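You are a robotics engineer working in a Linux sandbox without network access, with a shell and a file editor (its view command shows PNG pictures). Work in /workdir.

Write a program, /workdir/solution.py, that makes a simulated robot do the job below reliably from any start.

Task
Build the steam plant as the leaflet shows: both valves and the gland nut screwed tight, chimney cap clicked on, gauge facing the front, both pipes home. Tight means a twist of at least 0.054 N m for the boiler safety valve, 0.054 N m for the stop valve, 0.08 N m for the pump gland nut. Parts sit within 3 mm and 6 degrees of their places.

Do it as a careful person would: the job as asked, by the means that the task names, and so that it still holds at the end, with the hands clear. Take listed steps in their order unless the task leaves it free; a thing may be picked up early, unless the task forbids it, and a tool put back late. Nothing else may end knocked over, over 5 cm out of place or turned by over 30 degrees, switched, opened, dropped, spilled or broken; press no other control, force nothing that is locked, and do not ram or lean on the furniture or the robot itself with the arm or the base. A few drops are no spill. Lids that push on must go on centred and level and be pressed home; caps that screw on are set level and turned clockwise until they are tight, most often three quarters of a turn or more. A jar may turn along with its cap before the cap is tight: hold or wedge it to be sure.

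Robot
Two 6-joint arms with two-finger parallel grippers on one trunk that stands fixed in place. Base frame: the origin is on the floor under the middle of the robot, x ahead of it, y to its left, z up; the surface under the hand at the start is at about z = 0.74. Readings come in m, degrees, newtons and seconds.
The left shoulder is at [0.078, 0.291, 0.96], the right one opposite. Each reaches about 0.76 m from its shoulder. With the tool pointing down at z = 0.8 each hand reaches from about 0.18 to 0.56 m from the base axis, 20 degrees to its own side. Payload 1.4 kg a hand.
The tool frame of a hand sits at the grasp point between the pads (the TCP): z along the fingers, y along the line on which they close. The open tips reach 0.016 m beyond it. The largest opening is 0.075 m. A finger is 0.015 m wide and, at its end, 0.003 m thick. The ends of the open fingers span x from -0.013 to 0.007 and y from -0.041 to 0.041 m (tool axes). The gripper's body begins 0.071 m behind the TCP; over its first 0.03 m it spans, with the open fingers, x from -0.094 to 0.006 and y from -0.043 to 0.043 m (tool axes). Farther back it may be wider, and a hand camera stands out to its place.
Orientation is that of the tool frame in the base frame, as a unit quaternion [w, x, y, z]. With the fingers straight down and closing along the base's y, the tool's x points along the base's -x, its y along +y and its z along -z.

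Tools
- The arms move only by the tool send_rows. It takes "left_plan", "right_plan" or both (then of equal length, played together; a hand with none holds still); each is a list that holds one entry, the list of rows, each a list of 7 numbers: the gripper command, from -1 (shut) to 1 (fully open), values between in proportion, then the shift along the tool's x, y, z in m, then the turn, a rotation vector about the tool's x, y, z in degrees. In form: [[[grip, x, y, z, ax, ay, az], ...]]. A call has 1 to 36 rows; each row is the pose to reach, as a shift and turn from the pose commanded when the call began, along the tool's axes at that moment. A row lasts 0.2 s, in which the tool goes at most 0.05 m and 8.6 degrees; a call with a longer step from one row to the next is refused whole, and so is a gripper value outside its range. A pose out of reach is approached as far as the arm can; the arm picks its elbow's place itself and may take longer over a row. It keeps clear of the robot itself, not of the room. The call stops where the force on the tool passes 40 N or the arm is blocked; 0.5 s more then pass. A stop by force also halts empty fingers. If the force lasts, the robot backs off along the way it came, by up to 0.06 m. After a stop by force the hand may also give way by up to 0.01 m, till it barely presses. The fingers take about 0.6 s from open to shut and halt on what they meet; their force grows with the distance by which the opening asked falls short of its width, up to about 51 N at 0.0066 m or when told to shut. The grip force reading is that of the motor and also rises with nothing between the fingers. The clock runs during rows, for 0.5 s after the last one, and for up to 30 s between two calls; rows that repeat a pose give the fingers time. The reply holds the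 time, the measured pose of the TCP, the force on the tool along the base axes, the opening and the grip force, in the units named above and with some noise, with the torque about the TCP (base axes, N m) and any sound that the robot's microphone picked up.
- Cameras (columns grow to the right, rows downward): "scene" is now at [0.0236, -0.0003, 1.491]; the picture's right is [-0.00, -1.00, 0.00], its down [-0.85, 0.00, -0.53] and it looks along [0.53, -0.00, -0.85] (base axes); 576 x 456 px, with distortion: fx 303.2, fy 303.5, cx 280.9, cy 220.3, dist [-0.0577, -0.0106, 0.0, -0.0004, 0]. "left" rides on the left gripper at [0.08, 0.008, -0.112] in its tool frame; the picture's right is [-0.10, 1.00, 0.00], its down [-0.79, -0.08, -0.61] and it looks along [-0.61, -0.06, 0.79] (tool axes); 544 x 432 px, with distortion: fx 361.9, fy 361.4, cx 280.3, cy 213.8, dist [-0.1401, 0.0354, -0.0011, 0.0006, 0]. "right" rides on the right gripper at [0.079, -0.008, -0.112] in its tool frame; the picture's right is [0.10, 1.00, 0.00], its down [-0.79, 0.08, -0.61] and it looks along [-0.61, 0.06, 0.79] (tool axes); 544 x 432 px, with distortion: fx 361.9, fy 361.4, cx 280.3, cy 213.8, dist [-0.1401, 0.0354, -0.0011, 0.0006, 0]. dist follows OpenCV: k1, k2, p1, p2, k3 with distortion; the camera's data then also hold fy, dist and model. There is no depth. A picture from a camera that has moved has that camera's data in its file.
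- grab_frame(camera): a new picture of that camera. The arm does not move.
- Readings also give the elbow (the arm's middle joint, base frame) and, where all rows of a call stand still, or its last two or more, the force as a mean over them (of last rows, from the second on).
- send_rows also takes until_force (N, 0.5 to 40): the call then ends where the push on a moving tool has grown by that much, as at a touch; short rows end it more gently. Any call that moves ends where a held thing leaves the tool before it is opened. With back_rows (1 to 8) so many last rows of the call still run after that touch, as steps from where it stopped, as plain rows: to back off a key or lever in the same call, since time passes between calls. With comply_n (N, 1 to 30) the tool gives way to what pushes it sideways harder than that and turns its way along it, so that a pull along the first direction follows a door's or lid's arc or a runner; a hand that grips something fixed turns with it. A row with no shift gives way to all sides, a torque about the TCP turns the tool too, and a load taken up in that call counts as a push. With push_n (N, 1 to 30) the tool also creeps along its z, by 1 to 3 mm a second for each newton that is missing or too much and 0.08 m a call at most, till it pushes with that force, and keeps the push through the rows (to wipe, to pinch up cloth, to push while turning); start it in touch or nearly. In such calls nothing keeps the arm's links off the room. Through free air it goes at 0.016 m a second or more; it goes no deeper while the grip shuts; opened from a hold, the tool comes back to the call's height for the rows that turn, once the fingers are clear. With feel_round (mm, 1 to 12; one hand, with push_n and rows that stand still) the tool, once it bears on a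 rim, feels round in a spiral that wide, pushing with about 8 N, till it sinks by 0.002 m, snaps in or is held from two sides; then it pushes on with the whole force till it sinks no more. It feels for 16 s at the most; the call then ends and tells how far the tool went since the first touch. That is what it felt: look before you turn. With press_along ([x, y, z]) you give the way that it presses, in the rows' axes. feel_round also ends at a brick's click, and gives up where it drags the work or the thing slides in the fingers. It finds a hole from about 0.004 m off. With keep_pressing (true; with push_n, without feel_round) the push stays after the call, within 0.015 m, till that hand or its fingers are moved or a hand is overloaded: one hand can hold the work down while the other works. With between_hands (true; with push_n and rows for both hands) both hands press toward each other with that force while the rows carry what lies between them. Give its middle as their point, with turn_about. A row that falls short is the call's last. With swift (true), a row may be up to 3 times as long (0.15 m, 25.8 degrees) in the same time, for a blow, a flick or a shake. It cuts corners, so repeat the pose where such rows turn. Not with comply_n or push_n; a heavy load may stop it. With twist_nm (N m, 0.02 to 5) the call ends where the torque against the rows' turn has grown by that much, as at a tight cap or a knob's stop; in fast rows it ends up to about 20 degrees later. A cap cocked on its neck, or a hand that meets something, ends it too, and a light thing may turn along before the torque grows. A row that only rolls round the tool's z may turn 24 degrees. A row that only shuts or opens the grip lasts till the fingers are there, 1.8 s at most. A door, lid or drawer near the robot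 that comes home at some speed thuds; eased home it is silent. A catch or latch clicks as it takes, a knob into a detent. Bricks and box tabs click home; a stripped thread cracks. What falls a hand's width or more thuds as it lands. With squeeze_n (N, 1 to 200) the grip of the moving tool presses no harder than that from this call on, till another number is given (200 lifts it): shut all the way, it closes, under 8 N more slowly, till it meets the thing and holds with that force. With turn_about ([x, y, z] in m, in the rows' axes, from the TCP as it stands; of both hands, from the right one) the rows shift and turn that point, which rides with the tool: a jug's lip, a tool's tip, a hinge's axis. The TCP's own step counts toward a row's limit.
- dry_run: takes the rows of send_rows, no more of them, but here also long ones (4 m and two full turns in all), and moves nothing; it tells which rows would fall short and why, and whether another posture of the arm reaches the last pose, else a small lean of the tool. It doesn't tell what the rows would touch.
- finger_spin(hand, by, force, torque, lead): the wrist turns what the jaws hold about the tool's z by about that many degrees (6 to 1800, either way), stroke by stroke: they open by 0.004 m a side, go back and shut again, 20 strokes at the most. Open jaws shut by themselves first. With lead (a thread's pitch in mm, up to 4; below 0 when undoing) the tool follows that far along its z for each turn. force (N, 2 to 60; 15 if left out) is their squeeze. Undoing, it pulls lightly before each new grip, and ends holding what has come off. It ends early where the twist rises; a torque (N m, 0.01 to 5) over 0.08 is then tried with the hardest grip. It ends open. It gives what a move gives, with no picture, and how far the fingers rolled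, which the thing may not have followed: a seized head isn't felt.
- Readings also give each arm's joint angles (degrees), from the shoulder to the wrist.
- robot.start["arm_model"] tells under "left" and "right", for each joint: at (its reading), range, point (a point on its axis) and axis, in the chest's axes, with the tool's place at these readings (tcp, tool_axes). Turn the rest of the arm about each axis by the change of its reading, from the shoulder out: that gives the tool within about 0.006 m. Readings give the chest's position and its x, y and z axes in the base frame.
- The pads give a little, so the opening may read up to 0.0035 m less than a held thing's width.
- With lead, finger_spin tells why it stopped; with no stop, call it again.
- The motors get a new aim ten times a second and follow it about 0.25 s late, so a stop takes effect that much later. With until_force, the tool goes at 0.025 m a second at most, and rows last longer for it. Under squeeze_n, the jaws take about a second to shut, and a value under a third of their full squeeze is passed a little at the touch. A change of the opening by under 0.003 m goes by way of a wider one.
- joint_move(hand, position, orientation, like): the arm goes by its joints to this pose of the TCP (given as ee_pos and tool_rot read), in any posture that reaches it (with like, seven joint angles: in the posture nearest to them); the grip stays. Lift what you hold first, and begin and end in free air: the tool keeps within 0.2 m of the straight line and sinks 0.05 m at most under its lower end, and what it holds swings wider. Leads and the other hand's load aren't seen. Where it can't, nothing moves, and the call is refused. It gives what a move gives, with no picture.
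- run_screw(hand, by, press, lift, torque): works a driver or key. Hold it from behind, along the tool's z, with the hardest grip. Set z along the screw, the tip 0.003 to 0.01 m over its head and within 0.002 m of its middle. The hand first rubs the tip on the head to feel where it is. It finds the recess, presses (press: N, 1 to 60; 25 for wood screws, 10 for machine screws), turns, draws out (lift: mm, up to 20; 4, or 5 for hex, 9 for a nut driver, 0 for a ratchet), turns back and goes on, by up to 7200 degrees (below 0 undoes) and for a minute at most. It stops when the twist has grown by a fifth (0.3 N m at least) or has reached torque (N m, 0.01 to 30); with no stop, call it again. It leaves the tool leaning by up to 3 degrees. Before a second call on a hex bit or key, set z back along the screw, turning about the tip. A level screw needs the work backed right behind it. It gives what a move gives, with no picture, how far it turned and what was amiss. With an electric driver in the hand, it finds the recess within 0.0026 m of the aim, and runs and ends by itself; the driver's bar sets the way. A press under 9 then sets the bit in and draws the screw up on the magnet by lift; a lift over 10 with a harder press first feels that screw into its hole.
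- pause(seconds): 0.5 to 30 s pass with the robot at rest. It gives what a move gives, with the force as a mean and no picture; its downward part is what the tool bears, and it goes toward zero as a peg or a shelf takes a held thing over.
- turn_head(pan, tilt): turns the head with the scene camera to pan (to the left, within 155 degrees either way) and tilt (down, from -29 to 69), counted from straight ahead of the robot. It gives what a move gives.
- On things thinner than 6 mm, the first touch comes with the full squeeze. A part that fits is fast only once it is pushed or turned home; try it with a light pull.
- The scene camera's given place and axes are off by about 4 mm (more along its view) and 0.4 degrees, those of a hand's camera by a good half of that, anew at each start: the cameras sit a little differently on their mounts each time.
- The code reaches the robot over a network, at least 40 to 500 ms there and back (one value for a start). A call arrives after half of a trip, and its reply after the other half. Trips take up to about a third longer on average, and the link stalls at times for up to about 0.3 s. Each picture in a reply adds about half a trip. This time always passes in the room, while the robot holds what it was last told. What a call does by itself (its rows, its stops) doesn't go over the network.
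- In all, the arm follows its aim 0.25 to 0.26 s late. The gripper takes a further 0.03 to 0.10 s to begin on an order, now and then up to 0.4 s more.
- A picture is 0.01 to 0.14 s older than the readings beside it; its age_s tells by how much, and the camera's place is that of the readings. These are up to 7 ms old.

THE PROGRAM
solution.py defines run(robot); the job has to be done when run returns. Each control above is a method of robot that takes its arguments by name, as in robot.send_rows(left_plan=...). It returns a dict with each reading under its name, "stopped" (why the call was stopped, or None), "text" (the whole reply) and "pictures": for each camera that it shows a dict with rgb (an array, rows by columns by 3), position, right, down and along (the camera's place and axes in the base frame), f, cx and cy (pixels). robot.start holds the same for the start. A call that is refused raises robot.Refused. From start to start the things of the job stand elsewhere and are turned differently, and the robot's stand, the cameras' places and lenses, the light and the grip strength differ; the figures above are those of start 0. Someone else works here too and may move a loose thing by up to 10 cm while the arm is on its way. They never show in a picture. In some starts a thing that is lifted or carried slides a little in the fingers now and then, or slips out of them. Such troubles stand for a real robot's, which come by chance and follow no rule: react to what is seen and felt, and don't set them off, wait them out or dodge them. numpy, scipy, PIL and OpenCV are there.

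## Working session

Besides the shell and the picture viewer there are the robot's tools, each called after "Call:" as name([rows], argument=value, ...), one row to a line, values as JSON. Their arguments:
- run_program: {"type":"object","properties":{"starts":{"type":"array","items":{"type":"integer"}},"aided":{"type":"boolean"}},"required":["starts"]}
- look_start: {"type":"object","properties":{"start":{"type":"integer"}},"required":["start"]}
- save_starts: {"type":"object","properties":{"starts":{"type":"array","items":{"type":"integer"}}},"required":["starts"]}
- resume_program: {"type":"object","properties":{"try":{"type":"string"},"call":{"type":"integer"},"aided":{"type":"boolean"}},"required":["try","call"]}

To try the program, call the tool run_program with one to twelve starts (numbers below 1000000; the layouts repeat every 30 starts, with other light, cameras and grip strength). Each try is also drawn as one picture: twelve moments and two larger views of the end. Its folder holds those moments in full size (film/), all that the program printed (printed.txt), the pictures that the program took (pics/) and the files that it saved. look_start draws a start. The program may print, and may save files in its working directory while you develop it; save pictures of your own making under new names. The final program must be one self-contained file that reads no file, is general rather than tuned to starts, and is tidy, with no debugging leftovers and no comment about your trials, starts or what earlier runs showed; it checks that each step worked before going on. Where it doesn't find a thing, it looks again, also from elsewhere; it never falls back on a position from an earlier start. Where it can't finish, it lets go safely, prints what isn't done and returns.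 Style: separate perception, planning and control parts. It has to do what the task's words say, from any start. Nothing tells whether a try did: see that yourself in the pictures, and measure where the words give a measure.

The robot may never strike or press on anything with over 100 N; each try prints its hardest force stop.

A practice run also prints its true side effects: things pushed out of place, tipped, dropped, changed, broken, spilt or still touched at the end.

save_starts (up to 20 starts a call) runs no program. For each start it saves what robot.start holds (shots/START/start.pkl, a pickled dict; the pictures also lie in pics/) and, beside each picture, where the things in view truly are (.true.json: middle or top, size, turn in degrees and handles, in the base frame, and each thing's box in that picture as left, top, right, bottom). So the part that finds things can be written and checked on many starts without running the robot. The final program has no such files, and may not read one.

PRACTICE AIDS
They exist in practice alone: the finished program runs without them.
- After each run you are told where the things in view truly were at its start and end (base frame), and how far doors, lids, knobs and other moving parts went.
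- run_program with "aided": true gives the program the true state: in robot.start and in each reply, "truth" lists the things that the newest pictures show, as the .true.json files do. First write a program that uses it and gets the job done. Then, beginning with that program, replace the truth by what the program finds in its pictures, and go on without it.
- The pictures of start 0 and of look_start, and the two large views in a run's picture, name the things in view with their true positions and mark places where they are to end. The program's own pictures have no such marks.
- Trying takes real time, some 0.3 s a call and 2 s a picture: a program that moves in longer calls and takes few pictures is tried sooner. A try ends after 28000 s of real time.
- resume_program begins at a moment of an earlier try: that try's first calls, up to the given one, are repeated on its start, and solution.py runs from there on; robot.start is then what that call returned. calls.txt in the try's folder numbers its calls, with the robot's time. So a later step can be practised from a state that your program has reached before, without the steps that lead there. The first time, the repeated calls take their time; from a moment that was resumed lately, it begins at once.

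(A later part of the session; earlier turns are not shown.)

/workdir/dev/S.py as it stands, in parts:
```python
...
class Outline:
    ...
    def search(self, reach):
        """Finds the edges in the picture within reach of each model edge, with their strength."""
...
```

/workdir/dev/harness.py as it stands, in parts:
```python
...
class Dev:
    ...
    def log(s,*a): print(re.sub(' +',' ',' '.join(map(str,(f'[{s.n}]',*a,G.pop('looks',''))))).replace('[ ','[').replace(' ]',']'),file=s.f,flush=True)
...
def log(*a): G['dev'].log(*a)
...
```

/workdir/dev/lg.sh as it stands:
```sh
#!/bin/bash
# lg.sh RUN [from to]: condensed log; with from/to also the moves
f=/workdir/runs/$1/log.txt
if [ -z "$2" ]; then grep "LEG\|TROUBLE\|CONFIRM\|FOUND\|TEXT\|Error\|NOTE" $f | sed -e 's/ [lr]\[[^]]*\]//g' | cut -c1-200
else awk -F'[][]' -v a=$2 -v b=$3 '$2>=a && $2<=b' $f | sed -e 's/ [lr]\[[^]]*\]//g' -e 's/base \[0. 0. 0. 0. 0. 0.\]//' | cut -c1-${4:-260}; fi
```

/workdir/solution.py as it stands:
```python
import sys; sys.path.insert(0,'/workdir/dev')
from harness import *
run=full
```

View /tmp/a.png

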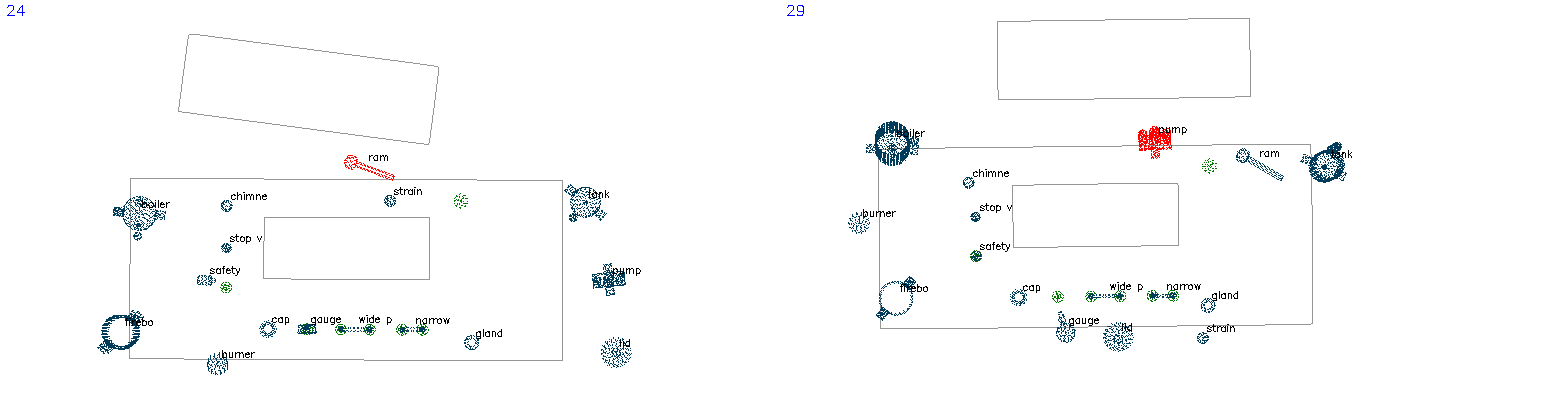

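Call:
run_program(starts=[0,3,6,7,12,13,15,9], aided=true)

```text
start 0: the program ran to its end; ended at 3668 s after 1985 calls; force stops 0; side effects: sp tank on the floor; sp strainer on the floor; picture: runs/023_start0/film.png
truly, at the start (base frame, m): gas burner middle [0.38, 0.395, 0.754], turned 16.0 degrees; firebox middle [0.475, 0.369, 0.775], turned -29.0 degrees; upright boiler middle [0.601, 0.37, 0.799], turned -64.0 degrees; tall chimney middle [0.576, 0.239, 0.786], turned -175.0 degrees; small boiler gauge middle [0.385, 0.085, 0.779], turned -90.0 degrees; feed pump middle [0.562, -0.228, 0.785], turned 144.0 degrees; pump ram middle [0.664, 0.023, 0.783], turned 2.0 degrees; copper feed tank middle [0.589, -0.338, 0.78], turned 82.0 degrees; water strainer middle [0.306, 0.066, 0.762], turned -92.0 degrees; feed tank lid middle [0.503, -0.418, 0.753], turned -87.0 degrees; wide copper pipe middle [0.385, 0.005, 0.782], turned -90.0 degrees; narrow copper pipe middle [0.385, -0.09, 0.776], turned -90.0 degrees; boiler safety valve middle [0.455, 0.22, 0.767], turned -90.0 degrees; stop valve middle [0.534, 0.24, 0.763], turned 108.0 degrees; copper chimney cap middle [0.385, 0.15, 0.757], turned -90.0 degrees; pump gland nut middle [0.38, -0.175, 0.757], turned -90.0 degrees
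truly, at the end (base frame, m): firebox middle [0.52, 0.116, 0.783], turned -91.0 degrees; upright boiler middle [0.519, 0.108, 0.852], turned -91.0 degrees; tall chimney middle [0.519, 0.116, 0.927], turned 167.0 degrees; small boiler gauge middle [0.483, 0.117, 0.897], turned -90.0 degrees; feed pump middle [0.52, 0.011, 0.793], turned -90.0 degrees; pump ram middle [0.664, 0.023, 0.783], turned 2.0 degrees; feed tank lid middle [0.503, -0.418, 0.753], turned -87.0 degrees; wide copper pipe middle [0.519, 0.055, 0.84], turned -88.0 degrees; narrow copper pipe middle [0.542, -0.048, 0.762], turned 160.0 degrees; boiler safety valve middle [0.52, 0.136, 0.909], turned -109.0 degrees; stop valve middle [0.519, 0.097, 0.908], turned 113.0 degrees; copper chimney cap middle [0.519, 0.116, 0.964], turned -92.0 degrees; pump gland nut middle [0.52, 0.011, 0.831], turned -39.0 degrees
failed ['strainer', 'lid', 'ram', 'narrow pipe'] calls 1985 pics 644 sim 3668s real 3359s waiting 2982s cpu 342s

start 3: the program ran to its end; ended at 2071 s after 1286 calls; force stops 0; side effects: none; picture: runs/023_start3/film.png
truly, at the start (base frame, m): gas burner middle [0.312, 0.079, 0.749], turned -162.0 degrees; firebox middle [0.602, 0.362, 0.766], turned 81.0 degrees; upright boiler middle [0.619, 0.254, 0.799], turned 160.0 degrees; tall chimney middle [0.59, 0.17, 0.786], turned -95.0 degrees; small boiler gauge middle [0.403, 0.071, 0.756], turned -68.0 degrees; feed pump middle [0.499, -0.213, 0.785], turned 9.0 degrees; pump ram middle [0.453, -0.276, 0.758], turned -157.0 degrees; copper feed tank middle [0.654, -0.344, 0.777], turned -130.0 degrees; water strainer middle [0.452, -0.37, 0.771], turned 115.0 degrees; feed tank lid middle [0.533,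 -0.369, 0.762], turned 142.0 degrees; wide copper pipe middle [0.385, -0.045, 0.782], turned -90.0 degrees; narrow copper pipe middle [0.385, -0.14, 0.776], turned -90.0 degrees; boiler safety valve middle [0.463, 0.19, 0.764], turned 172.0 degrees; stop valve middle [0.52, 0.17, 0.763], turned -90.0 degrees; copper chimney cap middle [0.382, 0.102, 0.757], turned -90.0 degrees; pump gland nut middle [0.38, -0.225, 0.757], turned -90.0 degrees
truly, at the end (base frame, m): firebox middle [0.52, 0.065, 0.783], turned 90.0 degrees; upright boiler middle [0.52, 0.056, 0.852], turned -90.0 degrees; tall chimney middle [0.52, 0.065, 0.927], turned -115.0 degrees; small boiler gauge middle [0.483, 0.065, 0.897], turned -89.0 degrees; feed pump middle [0.52, -0.041, 0.793], turned 89.0 degrees; pump ram middle [0.452, -0.275, 0.758], turned -157.0 degrees; copper feed tank middle [0.52, -0.12, 0.788], turned -90.0 degrees; feed tank lid middle [0.52, -0.127, 0.821], turned 167.0 degrees; wide copper pipe middle [0.52, 0.003, 0.84], turned -90.0 degrees; narrow copper pipe middle [0.52, -0.078, 0.834], turned -89.0 degrees; boiler safety valve middle [0.52, 0.084, 0.909], turned 104.0 degrees; stop valve middle [0.52, 0.045, 0.908], turned -85.0 degrees; copper chimney cap middle [0.52, 0.065, 0.964], turned -93.0 degrees; pump gland nut middle [0.52, -0.041, 0.831], turned -60.0 degrees
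failed ['gland nut', 'ram'] calls 1286 pics 338 sim 2071s real 2189s waiting 1982s cpu 168s

start 6: the program ran to its end; ended at 3380 s after 2009 calls; force stops 0; side effects: sp strainer on the floor; picture: runs/023_start6/film.png
truly, at the start (base frame, m): gas burner middle [0.307, -0.096, 0.749], turned -79.0 degrees; firebox middle [0.431, 0.449, 0.766], turned 56.0 degrees; upright boiler middle [0.498, 0.283, 0.799], turned -82.0 degrees; tall chimney middle [0.59, 0.22, 0.786], turned -95.0 degrees; small boiler gauge middle [0.385, 0.085, 0.779], turned -90.0 degrees; feed pump middle [0.653, 0.013, 0.782], turned 104.0 degrees; copper feed tank middle [0.477, -0.2, 0.78], turned 2.0 degrees; water strainer middle [0.497, -0.308, 0.771], turned -107.0 degrees; feed tank lid middle [0.645, -0.124, 0.76], turned -68.0 degrees; wide copper pipe middle [0.385, 0.005, 0.782], turned -90.0 degrees; narrow copper pipe middle [0.385, -0.09, 0.776], turned -90.0 degrees; boiler safety valve middle [0.455, 0.22, 0.767], turned -90.0 degrees; stop valve middle [0.52, 0.22, 0.763], turned -90.0 degrees; copper chimney cap middle [0.385, 0.139, 0.757], turned -179.0 degrees; pump gland nut middle [0.361, -0.182, 0.757], turned -31.0 degrees; steam plant board middle [0.485, 0.02, 0.757], turned -90.0 degrees
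truly, at the end (base frame, m): firebox middle [0.52, 0.115, 0.783], turned 90.0 degrees; upright boiler middle [0.519, 0.107, 0.852], turned -90.0 degrees; tall chimney middle [0.52, 0.116, 0.927], turned -98.0 degrees; small boiler gauge middle [0.483, 0.116, 0.897], turned -89.0 degrees; feed pump middle [0.519, 0.009, 0.793], turned 90.0 degrees; copper feed tank middle [0.426, -0.183, 0.774], turned 13.0 degrees; feed tank lid middle [0.649, -0.124, 0.759], turned -67.0 degrees; wide copper pipe middle [0.52, 0.054, 0.84], turned -91.0 degrees; narrow copper pipe middle [0.493, -0.051, 0.762], turned 30.0 degrees; boiler safety valve middle [0.52, 0.135, 0.909], turned -106.0 degrees; stop valve middle [0.52, 0.096, 0.908], turned -90.0 degrees; copper chimney cap middle [0.52, 0.116, 0.964], turned 144.0 degrees; pump gland nut middle [0.519, 0.009, 0.831], turned -11.0 degrees; plant bedplate middle [0.52, 0.02, 0.756], turned -90.0 degrees; steam plant board middle [0.485, 0.02, 0.757], turned -90.0 degrees; leaflet middle [0.82, -0.029, 0.873], turned -95.0 degrees
failed ['strainer', 'lid', 'ram', 'narrow pipe'] calls 2009 pics 683 sim 3380s real 3222s waiting 2836s cpu 349s

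start 7: the program ran to its end; ended at 1875 s after 1009 calls; force stops 0; side effects: none; picture: runs/023_start7/film.png
truly, at the start (base frame, m): gas burner middle [0.276, 0.051, 0.755], turned -173.0 degrees; firebox middle [0.313, 0.376, 0.775], turned -5.0 degrees; upright boiler middle [0.414, 0.352, 0.799], turned 55.0 degrees; tall chimney middle [0.54, 0.22, 0.786], turned -95.0 degrees; small boiler gauge middle [0.335, 0.085, 0.779], turned -90.0 degrees; feed pump middle [0.603, 0.058, 0.782], turned 114.0 degrees; pump ram middle [0.38, -0.189, 0.758], turned 120.0 degrees; water strainer middle [0.351, -0.372, 0.762], turned 155.0 degrees; feed tank lid middle [0.276, -0.36, 0.754], turned -54.0 degrees; wide copper pipe middle [0.335, 0.005, 0.782], turned -90.0 degrees; narrow copper pipe middle [0.335, -0.09, 0.776], turned -90.0 degrees; boiler safety valve middle [0.405, 0.22, 0.767], turned -90.0 degrees; stop valve middle [0.47, 0.22, 0.763], turned -90.0 degrees; copper chimney cap middle [0.351, 0.157, 0.757], turned -157.0 degrees; pump gland nut middle [0.326, -0.164, 0.757], turned -171.0 degrees; steam plant board middle [0.435, 0.02, 0.757], turned -90.0 degrees
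truly, at the end (base frame, m): firebox middle [0.47, 0.115, 0.783], turned -90.0 degrees; upright boiler middle [0.47, 0.106, 0.852], turned -90.0 degrees; tall chimney middle [0.47, 0.115, 0.927], turned -152.0 degrees; small boiler gauge middle [0.433, 0.115, 0.897], turned -89.0 degrees; feed pump middle [0.469, 0.009, 0.793], turned 90.0 degrees; pump ram middle [0.469, 0.009, 0.83], turned 121.0 degrees; copper feed tank middle [0.47, -0.07, 0.788], turned -90.0 degrees; feed tank lid middle [0.47, -0.078, 0.821], turned -22.0 degrees; wide copper pipe middle [0.47, 0.053, 0.84], turned -91.0 degrees; narrow copper pipe middle [0.47, -0.028, 0.834], turned -89.0 degrees; boiler safety valve middle [0.47, 0.135, 0.909], turned -88.0 degrees; stop valve middle [0.47, 0.096, 0.908], turned -99.0 degrees; copper chimney cap middle [0.47, 0.115, 0.964], turned -157.0 degrees; pump gland nut middle [0.469, 0.009, 0.831], turned -151.0 degrees
failed [] calls 1009 pics 303 sim 1875s real 2398s waiting 2220s cpu 140s

start 12: the program ran to its end; ended at 1355 s after 738 calls; force stops 0; side effects: none; picture: runs/023_start12/film.png
truly, at the start (base frame, m): gas burner middle [0.577, 0.196, 0.758], turned 113.0 degrees; firebox middle [0.406, 0.513, 0.766], turned 104.0 degrees; upright boiler middle [0.477, 0.391, 0.799], turned 115.0 degrees; tall chimney middle [0.548, 0.272, 0.786], turned 19.0 degrees; small boiler gauge middle [0.335, 0.135, 0.779], turned -90.0 degrees; feed pump middle [0.475, -0.235, 0.785], turned -39.0 degrees; pump ram middle [0.28, 0.025, 0.754], turned 145.0 degrees; copper feed tank middle [0.645, -0.252, 0.771], turned 20.0 degrees; water strainer middle [0.459, -0.324, 0.762], turned -83.0 degrees; feed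 tank lid middle [0.324, -0.298, 0.76], turned -107.0 degrees; wide copper pipe middle [0.335, 0.055, 0.782], turned -90.0 degrees; narrow copper pipe middle [0.335, -0.04, 0.776], turned -90.0 degrees; boiler safety valve middle [0.405, 0.27, 0.767], turned -90.0 degrees; stop valve middle [0.47, 0.27, 0.763], turned -90.0 degrees; copper chimney cap middle [0.333, 0.212, 0.757], turned 39.0 degrees; pump gland nut middle [0.33, -0.125, 0.757], turned -90.0 degrees
truly, at the end (base frame, m): firebox middle [0.47, 0.165, 0.783], turned 89.0 degrees; upright boiler middle [0.469, 0.157, 0.852], turned -90.0 degrees; tall chimney middle [0.47, 0.166, 0.927], turned 5.0 degrees; small boiler gauge middle [0.433, 0.166, 0.897], turned -89.0 degrees; feed pump middle [0.47, 0.059, 0.793], turned 90.0 degrees; pump ram middle [0.47, 0.06, 0.83], turned 106.0 degrees; copper feed tank middle [0.469, -0.02, 0.788], turned -90.0 degrees; feed tank lid middle [0.47, -0.027, 0.821], turned -59.0 degrees; wide copper pipe middle [0.469, 0.104, 0.84], turned -90.0 degrees; narrow copper pipe middle [0.47, 0.022, 0.834], turned -91.0 degrees; boiler safety valve middle [0.47, 0.185, 0.909], turned -94.0 degrees; stop valve middle [0.47, 0.146, 0.908], turned -94.0 degrees; copper chimney cap middle [0.47, 0.166, 0.964], turned 35.0 degrees; pump gland nut middle [0.47, 0.059, 0.831], turned -34.0 degrees
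failed [] calls 738 pics 200 sim 1354s real 1571s waiting 1453s cpu 83s

start 13: the program ran to its end; ended at 1371 s after 787 calls; force stops 0; side effects: none; picture: runs/023_start13/film.png
truly, at the start (base frame, m): gas burner middle [0.514, 0.361, 0.758], turned 115.0 degrees; firebox middle [0.651, 0.241, 0.772], turned 3.0 degrees; upright boiler middle [0.39, 0.457, 0.794], turned 55.0 degrees; tall chimney middle [0.572, 0.252, 0.786], turned -38.0 degrees; small boiler gauge middle [0.385, 0.135, 0.779], turned -90.0 degrees; feed pump middle [0.633, 0.147, 0.785], turned -84.0 degrees; pump ram middle [0.631, -0.195, 0.754], turned 86.0 degrees; copper feed tank middle [0.562, -0.273, 0.78], turned -18.0 degrees; water strainer middle [0.55, -0.185, 0.771], turned 142.0 degrees; feed tank lid middle [0.422, -0.274, 0.762], turned 102.0 degrees; wide copper pipe middle [0.385, 0.055, 0.782], turned -90.0 degrees; narrow copper pipe middle [0.385, -0.04, 0.776], turned -90.0 degrees; boiler safety valve middle [0.455, 0.27, 0.767], turned -90.0 degrees; stop valve middle [0.52, 0.27, 0.763], turned -90.0 degrees; copper chimney cap middle [0.385, 0.2, 0.757], turned -90.0 degrees; pump gland nut middle [0.38, -0.125, 0.757], turned -90.0 degrees
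truly, at the end (base frame, m): firebox middle [0.519, 0.165, 0.783], turned 90.0 degrees; upright boiler middle [0.519, 0.157, 0.852], turned -90.0 degrees; tall chimney middle [0.519, 0.165, 0.927], turned -34.0 degrees; small boiler gauge middle [0.483, 0.165, 0.897], turned -90.0 degrees; feed pump middle [0.519, 0.059, 0.793], turned -90.0 degrees; pump ram middle [0.631, -0.196, 0.754], turned 84.0 degrees; copper feed tank middle [0.519, -0.02, 0.788], turned -90.0 degrees; feed tank lid middle [0.52, -0.027, 0.821], turned 124.0 degrees; wide copper pipe middle [0.52, 0.103, 0.84], turned -90.0 degrees; narrow copper pipe middle [0.52, 0.022, 0.834], turned -90.0 degrees; boiler safety valve middle [0.52, 0.185, 0.909], turned -107.0 degrees; stop valve middle [0.519, 0.146, 0.908], turned -70.0 degrees; copper chimney cap middle [0.519, 0.165, 0.964], turned -88.0 degrees; pump gland nut middle [0.519, 0.059, 0.831], turned -46.0 degrees
failed ['gland nut', 'ram'] calls 787 pics 180 sim 1371s real 1355s waiting 1229s cpu 92s

start 15: the program ran to its end; ended at 1719 s after 983 calls; force stops 0; side effects: none; picture: runs/023_start15/film.png
truly, at the start (base frame, m): gas burner middle [0.561, 0.142, 0.758], turned 30.0 degrees; firebox middle [0.314, 0.23, 0.775], turned 60.0 degrees; upright boiler middle [0.459, 0.312, 0.799], turned 26.0 degrees; tall chimney middle [0.54, 0.22, 0.786], turned -95.0 degrees; small boiler gauge middle [0.357, 0.042, 0.756], turned 16.0 degrees; feed pump middle [0.502, -0.182, 0.785], turned -61.0 degrees; pump ram middle [0.603, -0.066, 0.783], turned -149.0 degrees; copper feed tank middle [0.578, -0.279, 0.78], turned -178.0 degrees; water strainer middle [0.427, -0.316, 0.771], turned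 177.0 degrees; feed tank lid middle [0.272, -0.335, 0.759], turned -48.0 degrees; wide copper pipe middle [0.335, 0.005, 0.782], turned -90.0 degrees; narrow copper pipe middle [0.335, -0.09, 0.776], turned -90.0 degrees; boiler safety valve middle [0.405, 0.22, 0.767], turned -90.0 degrees; stop valve middle [0.46, 0.21, 0.763], turned -14.0 degrees; copper chimney cap middle [0.331, 0.13, 0.757], turned -98.0 degrees; pump gland nut middle [0.345, -0.194, 0.757], turned -128.0 degrees
truly, at the end (base frame, m): firebox middle [0.469, 0.115, 0.783], turned 89.0 degrees; upright boiler middle [0.469, 0.107, 0.852], turned -90.0 degrees; tall chimney middle [0.469, 0.116, 0.927], turned -110.0 degrees; small boiler gauge middle [0.432, 0.116, 0.897], turned -89.0 degrees; feed pump middle [0.469, 0.009, 0.793], turned -91.0 degrees; pump ram middle [0.603, -0.066, 0.783], turned -149.0 degrees; copper feed tank middle [0.469, -0.07, 0.788], turned -90.0 degrees; feed tank lid middle [0.47, -0.077, 0.821], turned 116.0 degrees; wide copper pipe middle [0.469, 0.053, 0.84], turned -90.0 degrees; narrow copper pipe middle [0.469, -0.028, 0.834], turned -89.0 degrees; boiler safety valve middle [0.47, 0.135, 0.909], turned -85.0 degrees; stop valve middle [0.469, 0.096, 0.908], turned -41.0 degrees; copper chimney cap middle [0.469, 0.116, 0.964], turned -65.0 degrees; pump gland nut middle [0.469, 0.009, 0.831], turned -108.0 degrees
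failed ['gland nut', 'ram'] calls 983 pics 306 sim 1719s real 1635s waiting 1437s cpu 157s

start 9: the program ran to its end; ended at 1248 s after 688 calls; force stops 0; side effects: none; picture: runs/023_start9/film.png
truly, at the start (base frame, m): gas burner middle [0.373, -0.049, 0.758], turned -176.0 degrees; firebox middle [0.291, 0.359, 0.775], turned -121.0 degrees; upright boiler middle [0.482, 0.337, 0.799], turned 88.0 degrees; tall chimney middle [0.54, 0.27, 0.786], turned -95.0 degrees; small boiler gauge middle [0.335, 0.135, 0.779], turned -90.0 degrees; feed pump middle [0.379, -0.414, 0.776], turned -129.0 degrees; pump ram middle [0.291, -0.006, 0.755], turned -52.0 degrees; copper feed tank middle [0.419, -0.211, 0.78], turned 3.0 degrees; water strainer middle [0.408, -0.339, 0.762], turned 23.0 degrees; feed tank lid middle [0.266, -0.226, 0.758], turned 49.0 degrees; wide copper pipe middle [0.335, 0.055, 0.782], turned -90.0 degrees; narrow copper pipe middle [0.335, -0.04, 0.776], turned -90.0 degrees; boiler safety valve middle [0.405, 0.27, 0.767], turned -90.0 degrees; stop valve middle [0.482, 0.251, 0.763], turned 37.0 degrees; copper chimney cap middle [0.335, 0.2, 0.757], turned -90.0 degrees; pump gland nut middle [0.346, -0.121, 0.757], turned 129.0 degrees
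truly, at the end (base frame, m): firebox middle [0.47, 0.165, 0.783], turned -91.0 degrees; upright boiler middle [0.469, 0.157, 0.852], turned -90.0 degrees; tall chimney middle [0.47, 0.165, 0.927], turned -116.0 degrees; small boiler gauge middle [0.433, 0.166, 0.897], turned -90.0 degrees; feed pump middle [0.47, 0.059, 0.793], turned -90.0 degrees; pump ram middle [0.469, 0.059, 0.83], turned 146.0 degrees; copper feed tank middle [0.469, -0.02, 0.788], turned -90.0 degrees; feed tank lid middle [0.469, -0.027, 0.821], turned -179.0 degrees; wide copper pipe middle [0.469, 0.104, 0.84], turned -90.0 degrees; narrow copper pipe middle [0.47, 0.023, 0.834], turned -91.0 degrees; boiler safety valve middle [0.47, 0.185, 0.909], turned -99.0 degrees; stop valve middle [0.47, 0.146, 0.908], turned 30.0 degrees; copper chimney cap middle [0.47, 0.165, 0.964], turned -84.0 degrees; pump gland nut middle [0.47, 0.059, 0.831], turned 179.0 degrees
failed [] calls 688 pics 148 sim 1248s real 1278s waiting 1172s cpu 69s
```

```bash
cd /workdir
cat > dev/pb.sh <<'E'
#!/bin/bash
# pb.sh RUN...: problems only
for r in "$@"; do for d in /workdir/runs/$r; do echo "## $(basename $d): $(grep "NOTE\|TEXT\|Error" $d/log.txt | grep -v "heard: snap'\]\|found {} missing \[\]" | sed -e 's/ [lr]\[[^]]*\]//g' -e 's/NOTE //; s/trouble: //; s/the //g; s/ calls.*//; s/ *$//' | cut -c1-110 | awk '{k=$0; sub(/^\[[0-9]*\] /,"",k); if(k==p){n++}else{if(n>1)printf " x%d",n; printf "; %s",$0; n=1}; p=k}END{if(n>1)printf " x%d",n}' | cut -c1-${W:-900})"; done; done
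E
chmod +x dev/pb.sh; dev/pb.sh '023_*'
```

```text
## 023_start0: ; [38] found {'ram': np.float64(0.71)} missing []; [285] left arm does not reach x2; [477] right arm does not reach x2; [561] strainer is not on its seat; [577] there is no way to take strainer to its seat; [601] TEXT ['heard: thud, thud, thud, thud']; [619] strainer is nowhere to be seen x10; [1089] jaws missed ram; [1139] ram is not where it was; [1189] right arm does not reach; [1189] ram is not where it was x2; [1293] right arm does not reach; [1293] ram is not where it was; [1352] jaws missed ram; [1406] ram is not where it was x2; [1510] right arm does not reach; [1510] ram is not where it was x3; [1676] jaws missed ram; [1730] narrow pipe is not on its seat; [1733] left arm does not reach; [1764] narrow pipe is not on its seat; [1852] narrow pipe does not go in; [1899] narrow pipe is not on its seat; [1911] jaws missed narrow pipe; [1923] there is no way to take narrow pipe to its
## 023_start12: ; [579] lid does not go in x2; [668] ram does not go in; [738] failed []
## 023_start13: ; [438] no clear path for left arm x2; [533] TEXT ['left hand out of reach, approached as far as arm can: row 4 (row 4: arm would meet other arm; sho; [619] TEXT ['stopped in row 15 (left hand): held thing left tool; commanded pose is now measured one']; [623] left arm fell short: stopped in row 15 (left hand): held thing left tool; commanded pose is now measured; [625] gland nut is not where it was; [633] no clear path for left arm x10; [787] failed ['gland nut', 'ram']
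## 023_start15: ; [523] TEXT ['stopped in row 21 (right hand): held thing left tool; commanded pose is now measured one']; [526] right arm does not reach; [526] right arm fell short: stopped in row 21 (right hand): held thing left tool; commanded pose is now measur; [529] gland nut is not where it was x2; [587] gland nut is nowhere to be seen x4; [725] gland nut is not where it was; [771] gland nut is nowhere to be seen x4; [915] wide pipe is not seen in hand; [983] failed ['gland nut', 'ram']
## 023_start3: ; [52] TEXT ['stopped in row 10 (left hand): held thing left tool; commanded pose is now measured one']; [58] burner has left jaws; [107] firebox is not where it was; [780] TEXT ['stopped in row 9 (right hand): held thing left tool; commanded pose is now measured one']; [781] TEXT ['stopped in row 1 (right hand): held thing left tool; commanded pose is now measured one']; [781] right arm fell short: stopped in row 1 (right hand): held thing left tool; commanded pose is now measure; [781] right arm fell short: stopped in row 9 (right hand): held thing left tool; commanded pose is now measure; [786] gland nut has left jaws; [798] there is no way to take gland nut to its seat x2; [856] gland nut is nowhere to be seen x8; [1152] TEXT ['left hand out of reach, approached as far as arm can: row 2 (row 2: arm would meet other arm; sh; [1154] TEXT ['left hand out of reach, approached as far as a
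## 023_start6: ; [38] found {'ram': np.float64(0.59)} missing []; [363] cap is not where it was; [435] TEXT ['left forearm leant on something, up to 4 N']; [436] TEXT ['left forearm leant on something, up to 6 N']; [437] TEXT ['left forearm leant on something, up to 8 N']; [438] TEXT ['left forearm leant on something, up to 12 N']; [439] TEXT ['left forearm leant on something, up to 13 N'] x3; [444] jaws missed pump; [516] strainer is not on its seat; [548] TEXT ['heard: thud']; [566] strainer is nowhere to be seen x11; [907] TEXT ['heard: thud, thud']; [1049] ram is not where it was x6; [1375] jaws missed ram; [1429] ram is not where it was x4; [1643] jaws missed ram; [1701] narrow pipe is not on its seat x8; [1955] TEXT ['right hand out of reach, approached as far as arm can: row 1 (row 1: joint 6 at its end (1 is at x2; [1982] narrow pipe is not on its seat; [1994] there is no way to take narrow pip
## 023_start7: ; [388] no clear path for left arm x3; [450] strainer has shifted in jaws x2; [586] lid does not go in x2; [684] no clear path for left arm x2; [723] wide pipe does not go in; [725] no clear path for left arm; [788] wide pipe does not go in; [844] narrow pipe does not go in x2; [910] right arm does not reach; [936] narrow pipe does not go in x3; [1009] failed []
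## 023_start9: ; [617] no clear path for left arm x2; [688] failed []
```

```bash
cd /workdir; dev/lg.sh 023_start0 | sed -n '/LEG strainer/,$p' | head -8; dev/lg.sh 023_start0 538 603 180 | grep -v "^\[5[7-9][0-9]\] [0-9]* [lr] gap 7"; ls runs/023_start0/m | grep strainer
```

```text
[530] === LEG strainer right final shy 8 pick 20@53 put 20@75 width 18 
[557] CONFIRM strainer False q 0.01 base q [0.07] [-0.1 0.3 0.1 -0.6 -0.1 0.] TRUE [0.51, -0.112, 0.865] yaw -70.0 tilt 1 z [0.842, 0.887]
[561] CONFIRM strainer False q 0.10 base q [0.07, 0.09, 0.04] [0.3 3.3 4.5 -6.6 -0.3 -0.] TRUE [0.512, -0.162, 0.92] yaw -34.0 tilt 28 z [0.896, 0.944]
[561] TROUBLE the strainer is not on its seat TRUE [0.512, -0.162, 0.92] yaw -34.0 tilt 28 z [0.896, 0.944] 
[561] NOTE trouble: the strainer is not on its seat 
[577] CONFIRM strainer False q 0.06 base q [0.04, 0.02] [-0. -0.3 -0.1 0.2 0.7 -0.] TRUE [0.474, -0.243, 1.036] yaw -50.0 tilt 29 z [1.012, 1.06] UNREGISTERED
[577] FOUND strainer [552.29 89.97 776.5] q 0.63 TRUE [0.474, -0.243, 1.036] yaw -50.0 tilt 29 z [1.012, 1.06] 
[577] NOTE trouble: there is no way to take the strainer to its seat 
[538] 2 r gap 30.6 F[-1. -2. 1.] tcp-part[-1.4 0.5 -1.8] 
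[539] 2 r gap 30.6 F[-1. -0. 1.] tcp-part[0.5 1.9 -0.4] 
[540] 2 r gap 30.6 F[-0. 1. 0.] tcp-part[0.5 -0.1 -0.5] 
[541] 1 r gap 16.6 F[0. 1. -0.] tcp-part[1.3 -0.6 -0.3] 
[542] 3 r gap 16.6 F[-0. 1. 0.] off[-214.1 143.5 -5.6] rot[-0.2 -0.1 -22.] 
[543] 2 l gap 74.5 F[-1. 0. -0.] 
[544] 14 r gap 16.6 F[-2. 0. 0.] off[-0.8 -1.3 65.8] rot[-0.3 0.5 -0.2] 
[545] measure strainer q 0.70 in hand [0.1 -0.7 -0.5] [0.1 -0.2 -0.2] base [0.2 -0.1 -0. -0.3 -0.1 0.3] [0.86] r gap 16.6 F[-2. 0. 0.] off[-0.5 -0.7 66.4] rot[-0.3 0. -0.] TRUE [0.
[546] 2 r gap 16.6 F[1. -0. -0.] off[0. 0.2 55.9] rot[-0. -0.2 0.2] 
[547] 4 r gap 16.6 F[-5. -2. 0.] off[-0.9 0.7 20.3] rot[-0. -0. 0.3] 
[548] 2 r gap 16.6 F[0. 0. -0.] off[0.4 0.8 15.2] rot[0. -0.3 -0.1] 
[549] 3 r gap 16.6 F[-1. -0. -0.] off[-1.3 -0.3 11.1] rot[-0.1 0.1 -0.] 
[550] 20 r gap 16.6 F[2. 1. 0.] off[-1.3 0.1 7.2] rot[-0.1 0.3 0.3] 
[551] 10 r gap 16.6 F[-2. -0. -1.] off[-1.2 -0.4 2.2] rot[0. 0.2 -0.1] 
[553] 2 r gap 16.6 F[1. 0. 0.] off[0.1 -0.3 1.2] rot[0.2 0. 0.]
[554] 1 r gap 19.9 F[2. 1. 1.] tcp-part[-0.2 0.4 -1.1] 
[555] 3 r gap 19.9 F[6. 2. -2.] tcp-part[-5.7 -10.4 19.7] 
[556] 4 r gap 19.9 F[4. 2. -2.] tcp-part[-8.5 -33.1 81.2] 
[557] CONFIRM strainer False q 0.01 base q [0.07] [-0.1 0.3 0.1 -0.6 -0.1 0.] TRUE [0.51, -0.112, 0.865] yaw -70.0 tilt 1 z [0.842, 0.887]
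[558] 15 l gap 74.5 F[-1. 0. -1.] 
[560] 7 r gap 20.6 F[2. 1. -1.] tcp-part[-18.7 -79.2 137.3]
[561] CONFIRM strainer False q 0.10 base q [0.07, 0.09, 0.04] [0.3 3.3 4.5 -6.6 -0.3 -0.] TRUE [0.512, -0.162, 0.92] yaw -34.0 tilt 28 z [0.896, 0.944]
[561] TROUBLE the strainer is not on its seat TRUE [0.512, -0.162, 0.92] yaw -34.0 tilt 28 z [0.896, 0.944] 
[561] END calls 561 pics 118 sim 1033s real 1018s waiting 935s cpu 53s 
[561] NOTE trouble: the strainer is not on its seat 
[562] 5 l gap 74.5 F[-1. 1. 1.] 
[564] 19 l gap 74.5 F[-0. 0. 1.]
[566] 24 l gap 74.5 F[1. 1. 1.]
[567] 4 r gap 21.3 F[-1. -1. -2.] tcp-part[-0.6 -52.9 62.6] 
[569] 19 r gap 21.6 F[-0. -1. 5.] tcp-part[-14.4 -35.9 -0.2]
[571] 16 r gap 21.9 F[2. -2. -0.] tcp-part[-307.7 -419.9 205.8]
[576] 20 r gap 22.6 F[-3. -1. -4.] tcp-part[-62.8 -153.5 249.7]
[577] CONFIRM strainer False q 0.06 base q [0.04, 0.02] [-0. -0.3 -0.1 0.2 0.7 -0.] TRUE [0.474, -0.243, 1.036] yaw -50.0 tilt 29 z [1.012, 1.06] UNREGISTERED
[577] FOUND strainer [552.29 89.97 776.5] q 0.63 TRUE [0.474, -0.243, 1.036] yaw -50.0 tilt 29 z [1.012, 1.06] 
[577] NOTE trouble: there is no way to take the strainer to its seat 
[578] 20 r gap 22.9 F[3. -3. -0.] tcp-part[-300.1 -425.5 217.1] 
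[586] 6 l gap 0.0 F[0. 0. 1.] 
[588] 9 l gap 0.0 F[-1. 2. 0.]
[590] 5 l gap 0.0 F[1. -1. 0.]
[592] 5 l gap 0.0 F[-2. 0. -1.]
[594] 12 l gap 0.0 F[-1. 1. -2.]
[596] 7 l gap 0.0 F[1. 0. 0.]
[598] 11 l gap 0.0 F[2. 1. 1.]
[600] 16 l gap 0.0 F[1. 0. 0.]
[601] TEXT ['heard: thud, thud, thud, thud'] 
[601] 6 r gap 0.0 F[1. -1. 0.] tcp-part[-267.5 -283.6 175.8] 
[603] 9 r gap 0.0 F[-0. -2. -1.] tcp-part[-280.2 -33.8 164.1]
561_strainer.jpg
```

```bash
cd /workdir; dev/lg.sh 023_start15 | grep "LEG gland" | head -1;  dev/lg.sh 023_start15 503 527 200;  dev/lg.sh 023_start3 | grep "LEG gland" | head -1; dev/lg.sh 023_start3 764 787 200; dev/lg.sh 023_start13 | grep "LEG gland" | head -1; dev/lg.sh 023_start13 604 624 200
```

```text
[466] === LEG gland nut right final pick 20@24 put 20@45 width 23 
[503] 21 r gap 23.5 F[-3. -4. -0.] off[-1.1 2. -2.3] rot[0.3 0.7 -87.8] 
[503] stroke end [0.1 -0.02 0.06] lag [0.7 0.1 0.2] 
[504] 2 r gap 23.5 F[2. 1. 2.] off[0.1 1.3 -2.7] rot[0.4 0.7 -88.] 
[505] 1 r gap 35.7 F[1. 1. 1.] off[-0.7 2.6 -2.2] rot[0.5 0.7 -87.8] 
[506] 22 r gap 35.7 F[-6. -4. -1.] off[0.1 -0.7 0.4] rot[0.1 0.1 72.1] 
[507] 1 r gap 23.2 F[0. 1. 0.] off[1.8 0. 0.6] rot[0.4 -0.4 72.2] 
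[508] 21 r gap 23.2 F[-6. -4. -3.] off[-0.6 2.6 0.5] rot[0.3 0.9 -87.8] 
[508] stroke end [0.03 0.04 0.05] lag [0.8 0.2 0.2] 
[509] 2 r gap 23.2 F[1. 2. 1.] off[-0.7 3.2 0.3] rot[0.4 1.1 -87.8] 
[510] 1 r gap 35.4 F[-1. -0. 0.] off[-0.7 3.1 0.3] rot[0.3 1.1 -87.8] 
[511] 22 r gap 35.4 F[-3. -2. -0.] off[0.3 -0.3 1.] rot[-0.1 -0.1 71.9] 
[512] 1 r gap 23.5 F[-3. -1. -0.] off[1. 1. -1.2] rot[0.3 -0.1 72.1] 
[513] 21 r gap 23.5 F[-5. -4. -0.] off[-0.1 2. -1.5] rot[0. 1. -87.6] 
[513] stroke end [0.05 -0.06 0.04] lag [0.7 0.4 0.4] 
[514] 2 r gap 23.5 F[1. 1. -0.] off[0.7 2.1 -1.1] rot[0.2 1.1 -87.6] 
[515] 1 r gap 35.4 F[1. 0. 0.] off[0.8 2.1 -1.1] rot[0.2 1.1 -87.6] 
[516] 22 r gap 35.4 F[-7. -3. -1.] off[0.8 0. 0.3] rot[0.1 -0.1 71.9] 
[517] 1 r gap 23.2 F[-1. -1. -0.] off[1.4 0.2 -2.5] rot[0.3 -0.1 72.2] 
[518] 21 r gap 23.2 F[-0. 0. 0.] off[-1.5 2.7 -2.2] rot[0.5 0.8 -87.5] 
[518] stroke end [0.04 -0.05 0.04] lag [0.9 -0. 0.5] 
[519] 2 r gap 23.2 F[-2. -3. 1.] off[-1.5 3.4 -2.6] rot[0.4 0.9 -87.4] 
[520] 1 r gap 35.4 F[-1. -1. -0.] off[-0.9 2.6 -2.4] rot[0.5 0.9 -87.6] 
[521] 22 r gap 35.4 F[3. 2. -0.] off[1. 0.1 -0.5] rot[0.1 -0.2 72.1] 
[522] 1 r gap 23.5 F[1. 1. 0.] off[1.1 1.3 -2.3] rot[0.4 -0.4 72.1] 
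[523] TEXT ['stopped in row 21 (right hand): the held thing left the tool; the commanded pose is now the measured one'] 
[523] TROUBLE in send the right arm fell short: stopped in row 21 (right hand): the held thing left the tool; the commanded pose is now the measured one 
[523] TROUBLE the right arm fell short: stopped in row 21 (right hand): the held thing left the tool; the commanded pose is now the measured one TRUE [0.479, 0.003, 0.834] yaw -108.0 tilt 8 z [0.824, 
[523] END calls 523 pics 120 sim 940s real 939s waiting 852s cpu 54s 
[524] 2 r gap 0.0 F[-2. -1. -1.] off[-3.6 8.2 3.7] rot[1.1 1.9 -87.5] 
[525] 1 r gap 35.1 F[2. 2. 0.] tcp-part[0.6 1.1 -0.8] 
[526] 3 r gap 35.1 F[-3. -2. -0.] tcp-part[-5.9 7.7 26.7] 
[526] NOTE trouble: the right arm does not reach 
[526] NOTE trouble: the right arm fell short: stopped in row 21 (right hand): the held thing left the tool; the commanded pose is now the measured one 
[526] === LEG gland nut left final pick 8@-40 put 10@0 width 23 
[527] 17 r gap 35.1 F[1. -2. 1.] 
[689] === LEG gland nut right final pick 20@12 put 20@45 width 23 
[764] 2 r gap 23.0 F[-2. -2. 0.] off[1.6 1.6 2.4] rot[0.8 0.7 -78.9] 
[765] 1 r gap 35.0 F[-3. -2. -0.] off[1.5 0.4 4.2] rot[0.5 0.8 -79.] 
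[766] 19 r gap 35.0 F[-4. -2. 0.] off[-0.8 -2.3 -0.6] rot[-0.5 0.2 55.7] 
[767] 2 r gap 35.0 F[0. 0. 0.] off[1. -0.7 -1.5] rot[-0.5 -0.1 56.] 
[768] 1 r gap 23.5 F[0. -0. 0.] off[2.1 -0.1 -3.2] rot[-0.5 -0.6 56.1] 
[769] 18 r gap 23.5 F[-2. -2. -3.] off[-1.7 2.4 -2.3] rot[1. 1. -78.8] 
[769] stroke end [-0.01 0.03 0.2] lag [0.6 0.2 1.2] 
[770] 2 r gap 23.5 F[2. 2. 1.] off[-1.3 2.1 -2.2] rot[1. 1.1 -78.7] 
[771] 1 r gap 35.4 F[3. 2. 1.] off[-1.3 1.9 -2.3] rot[1. 1.1 -78.8] 
[772] 19 r gap 35.4 F[-2. -0. 0.] off[-1. -3.4 0.8] rot[-0.7 0.2 55.7] 
[773] 2 r gap 35.4 F[-5. -3. -1.] off[0.6 -0.3 -0.5] rot[-0.3 -0.2 56.1] 
[774] 1 r gap 23.5 F[-0. 0. 0.] off[1.8 0.8 -2.1] rot[-0.4 -0.3 56.2] 
[775] 18 r gap 23.5 F[-0. -2. -0.] off[0.2 2. -1.7] rot[1.1 1. -78.6] 
[775] stroke end [0. 0.02 0.21] lag [0.6 0.2 1.3] 
[776] 2 r gap 23.5 F[-3. -3. 1.] off[0.8 0.7 -1.8] rot[1. 1. -78.7] 
[777] 1 r gap 35.4 F[0. 0. -0.] off[0.7 0.9 -1.6] rot[1. 1. -78.6] 
[778] 19 r gap 35.4 F[-7. -3. -2.] off[-0.2 -1. -0.2] rot[-0.7 -0. 55.8] 
[779] 1 r gap 23.5 F[-2. -1. -0.] off[1.9 -0.8 -4.3] rot[-0.5 0. 55.9] 
[780] TEXT ['stopped in row 9 (right hand): the held thing left the tool; the commanded pose is now the measured one'] 
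[780] TROUBLE in send the right arm fell short: stopped in row 9 (right hand): the held thing left the tool; the commanded pose is now the measured one 
[780] TROUBLE the right arm fell short: stopped in row 9 (right hand): the held thing left the tool; the commanded pose is now the measured one TRUE [0.526, -0.037, 0.833] yaw -60.0 tilt 6 z [0.824, 0
[780] END calls 780 pics 134 sim 1256s real 1259s waiting 1160s cpu 63s 
[781] TEXT ['stopped in row 1 (right hand): the held thing left the tool; the commanded pose is now the measured one'] 
[781] TROUBLE in send the right arm fell short: stopped in row 1 (right hand): the held thing left the tool; the commanded pose is now the measured one 
[781] NOTE trouble: the right arm fell short: stopped in row 1 (right hand): the held thing left the tool; the commanded pose is now the measured one 
[781] NOTE trouble: the right arm fell short: stopped in row 9 (right hand): the held thing left the tool; the commanded pose is now the measured one 
[781] === LEG gland nut right final pick 17@37 put 21@15 width 23 
[782] 2 l gap 74.6 F[0. 0. 1.] 
[782] TROUBLE the gland nut has left the jaws TRUE [0.523, -0.039, 0.832] yaw -59.0 tilt 2 z [0.824, 0.841] 
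[782] END calls 782 pics 134 sim 1258s real 1262s waiting 1163s cpu 64s 
[783] 2 r gap 0.3 F[1. 1. 0.] off[-14. -10.4 -2.9] rot[-1.6 3.2 21.7] 
[784] 1 r gap 35.4 F[0. 0. 1.] tcp-part[0.5 1.2 0.1] 
[785] 3 r gap 35.4 F[1. 0. 1.] tcp-part[-2.4 -1.9 29.7] 
[786] 3 r gap 35.4 F[-3. -2. -2.] tcp-part[-23.9 -15. 84.9] 
[786] NOTE trouble: the gland nut has left the jaws 
[787] 22 l gap 74.6 F[2. -1. 1.] 
[519] === LEG gland nut left final pick 20@-45 put 20@0 width 23 
[604] 2 l gap 35.2 F[-2. 0. -0.] off[-1.1 0.4 -0.] rot[0. -0.2 64.] 
[605] 1 l gap 23.2 F[-0. 1. 0.] off[1.6 -0.5 -1.7] rot[-0.6 -0.6 64.1] 
[606] 15 l gap 23.2 F[-1. 1. 0.] off[1. -0.6 -1.1] rot[0.9 0.8 -47.4] 
[606] stroke end [-0.07 0.03 0.07] lag [0.7 0.2 0.6] 
[607] 2 l gap 23.2 F[1. -1. 0.] off[0.8 0.2 -0.8] rot[0.9 0.6 -47.1] 
[608] 1 l gap 35.2 F[2. -1. -1.] off[1.1 0.1 0.8] rot[0.9 0.3 -46.9] 
[609] 16 l gap 35.2 F[-4. 3. -1.] off[0.9 1.8 6.3] rot[-1.3 -0.6 64.7] 
[610] 2 l gap 35.2 F[0. -1. 1.] off[-0.5 0.4 2.5] rot[-0.4 -0.4 64.4] 
[611] 1 l gap 23.4 F[0. -0. 0.] off[2.1 -1.1 0.9] rot[-0.8 -0.8 64.1] 
[612] 15 l gap 23.4 F[-5. 2. -2.] off[1. 0.6 0.4] rot[0.8 0.5 -47.6] 
[612] stroke end [0.01 -0.06 0.02] lag [0.5 0. 0.4] 
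[613] 2 l gap 23.4 F[6. -2. 0.] off[0.8 1.9 1.5] rot[0.8 0.3 -47.2] 
[614] 1 l gap 35.4 F[2. -1. -0.] off[1. 1.6 2.6] rot[0.7 0.2 -47.2] 
[615] 16 l gap 35.4 F[-5. 3. -1.] off[3. 0.3 7.7] rot[-1.6 -0.9 64.5] 
[616] 2 l gap 35.4 F[-2. 2. 1.] off[-0.4 0.2 3.] rot[-0.6 -0.6 64.2] 
[617] 2 l gap 35.4 F[3. -2. 0.] off[-0.8 0.3 -1.] rot[-0.1 -0.2 64.] 
[618] 1 l gap 23.2 F[0. 0. -0.] off[1.9 -0.8 -3.3] rot[-0.5 -0.6 64.] 
[619] TEXT ['stopped in row 15 (left hand): the held thing left the tool; the commanded pose is now the measured one'] 
[619] TROUBLE in send the left arm fell short: stopped in row 15 (left hand): the held thing left the tool; the commanded pose is now the measured one 
[619] TROUBLE the left arm fell short: stopped in row 15 (left hand): the held thing left the tool; the commanded pose is now the measured one TRUE [0.528, 0.053, 0.834] yaw -46.0 tilt 8 z [0.824, 0.8
[619] END calls 619 pics 128 sim 1040s real 1076s waiting 985s cpu 62s 
[620] 2 l gap 0.0 F[-1. 2. 1.] off[-4.5 10.8 0.2] rot[2. 1.9 -47.1] 
[621] 1 l gap 35.0 F[1. -0. 0.] tcp-part[0.1 -0.1 -0.3] 
[622] 3 l gap 35.0 F[-1. 0. -1.] tcp-part[-5. 4.3 27.2] 
[623] 3 l gap 35.0 F[-4. 2. -2.] tcp-part[-16.8 10.9 85.4] 
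[623] NOTE trouble: the left arm fell short: stopped in row 15 (left hand): the held thing left the tool; the commanded pose is now the measured one 
[623] === LEG gland nut left final pick 18@-45 put 20@30 width 23 
[624] 2 l gap 35.0 F[-6. 2. -3.] tcp-part[-13.3 13.3 87.] 
```

```bash
cd /workdir; cat > dev/tq.py <<'E'
import re,sys,glob
for d in sorted(sum([glob.glob('/workdir/runs/'+a) for a in sys.argv[1:]],[])):
    out=''
    for l in open(d+'/log.txt'):
        if '=== LEG' in l:
            if out.count(' ')>6: print(out)
            m=re.search(r'LEG (\w+) \w* ?(left|right).* put (\S+)',l); out=f"{d.split('start')[1]:>3} {m[1][:4]} {m[2][0]} {m[3]:7}"; tot=0
        m=re.search(r'stroke end \[\S+ \S+ (\S+)\] lag \[\S+ \S+ (\S+)\]',l)
        if m: out+=f' {float(m[1])*100:.0f}/{float(m[2])*10:.0f}'
    if out.count(' ')>6: print(out)
E
python3 dev/tq.py '023_*' | grep "/"
```

```text
  0 safe l 20@-30  4/1 5/-2 3/-0 1/3 6/3 6/4 5/-0 12/5 7/5 12/4
  0 stop l 20@-1   4/6 7/2 9/1 4/2 2/1 7/2 3/3 6/4 8/5 11/9 10/4
  0 stop l 20@-31  13/3 10/6 8/3 12/7 5/1 11/5 9/4 9/5 11/6 9/5 10/5 7/2
  0 glan l 20@-0   4/5 4/9 6/6 8/5 4/6 5/5 8/9 3/7 8/6 5/4 4/7 8/8 6/3 8/9 7/5 11/8 8/8 11/12 11/11 9/7 12/7 13/10 6/8
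 12 safe l 10@-17  4/5 7/5 5/3 3/6 3/6 5/3 13/9 13/9
 12 stop l 10@-17  5/4 5/3 4/7 2/6 3/6 4/5 10/7 14/12
 12 glan l 10@-1   0/8 5/6 3/7 6/8 7/8 3/13 6/15 6/7 4/9 5/12 11/15 15/17 21/14 19/13
 13 safe l 10@-15  3/3 4/4 4/6 0/5 4/1 6/7 8/5 12/7
 13 stop l 20@-1   6/2 5/2 3/3 4/3 6/1 3/2 11/3 10/3 2/2
 13 glan l 20@0    8/5 7/7 10/2 6/5 10/8 10/10 4/5 4/7 7/6 2/4
 15 safe l 10@-16  0/1 6/6 3/3 1/1 4/4 6/3 9/8 8/8
 15 stop l 10@-18  3/4 4/6 4/3 5/3 4/3 3/5 12/9 12/10
 15 glan r 20@45   4/5 4/3 3/2 6/2 5/2 4/4 4/5
  3 safe l 20@-30  6/6 6/6 10/6 1/3 7/7 5/4 4/4 6/6 5/9 7/2 6/8 14/15 14/13 10/11 11/7 8/9
  3 stop l 30@-16  -1/-0 7/4 -2/3 2/7 3/3 2/3 -2/4 4/3 0/4 6/7 15/7 15/8 13/4 15/4
  3 glan r 20@45   7/5 5/1 8/5 7/7 5/9 4/5 7/8 7/9 13/10 20/12 21/13
  6 safe l 20@-29  4/2 4/-1 2/0 6/1 5/2 8/0 3/1 14/6 10/7 16/5
  6 stop l 20@-16  5/2 8/3 3/1 5/2 2/7 1/4 3/5 5/1 12/6 19/9 13/7 12/6
  6 glan r 30@45   0/9 3/7 5/3 4/4 9/2 3/3 9/6 4/2 3/4 6/4 16/6 17/10 21/11 12/10
  7 safe l 10@-15  6/2 6/6 4/2 5/4 2/8 6/6 9/9 10/10
  7 stop l 10@-15  4/3 1/4 4/7 4/4 2/8 3/5 10/10 11/5
  7 glan r 20@45   4/4 6/4 5/3 3/5 3/5 4/6 21/9 16/10
  9 safe l 10@-15  4/4 2/4 -1/2 4/4 -1/7 4/5 13/10 17/11
  9 stop l 10@-16  3/3 6/6 3/3 1/8 7/3 7/3 9/6 8/11
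  9 glan l 10@-0   5/6 6/5 0/3 3/4 7/5 7/4 9/5 4/6 4/7 7/6 5/6 14/12 15/10 21/15 18/12
```

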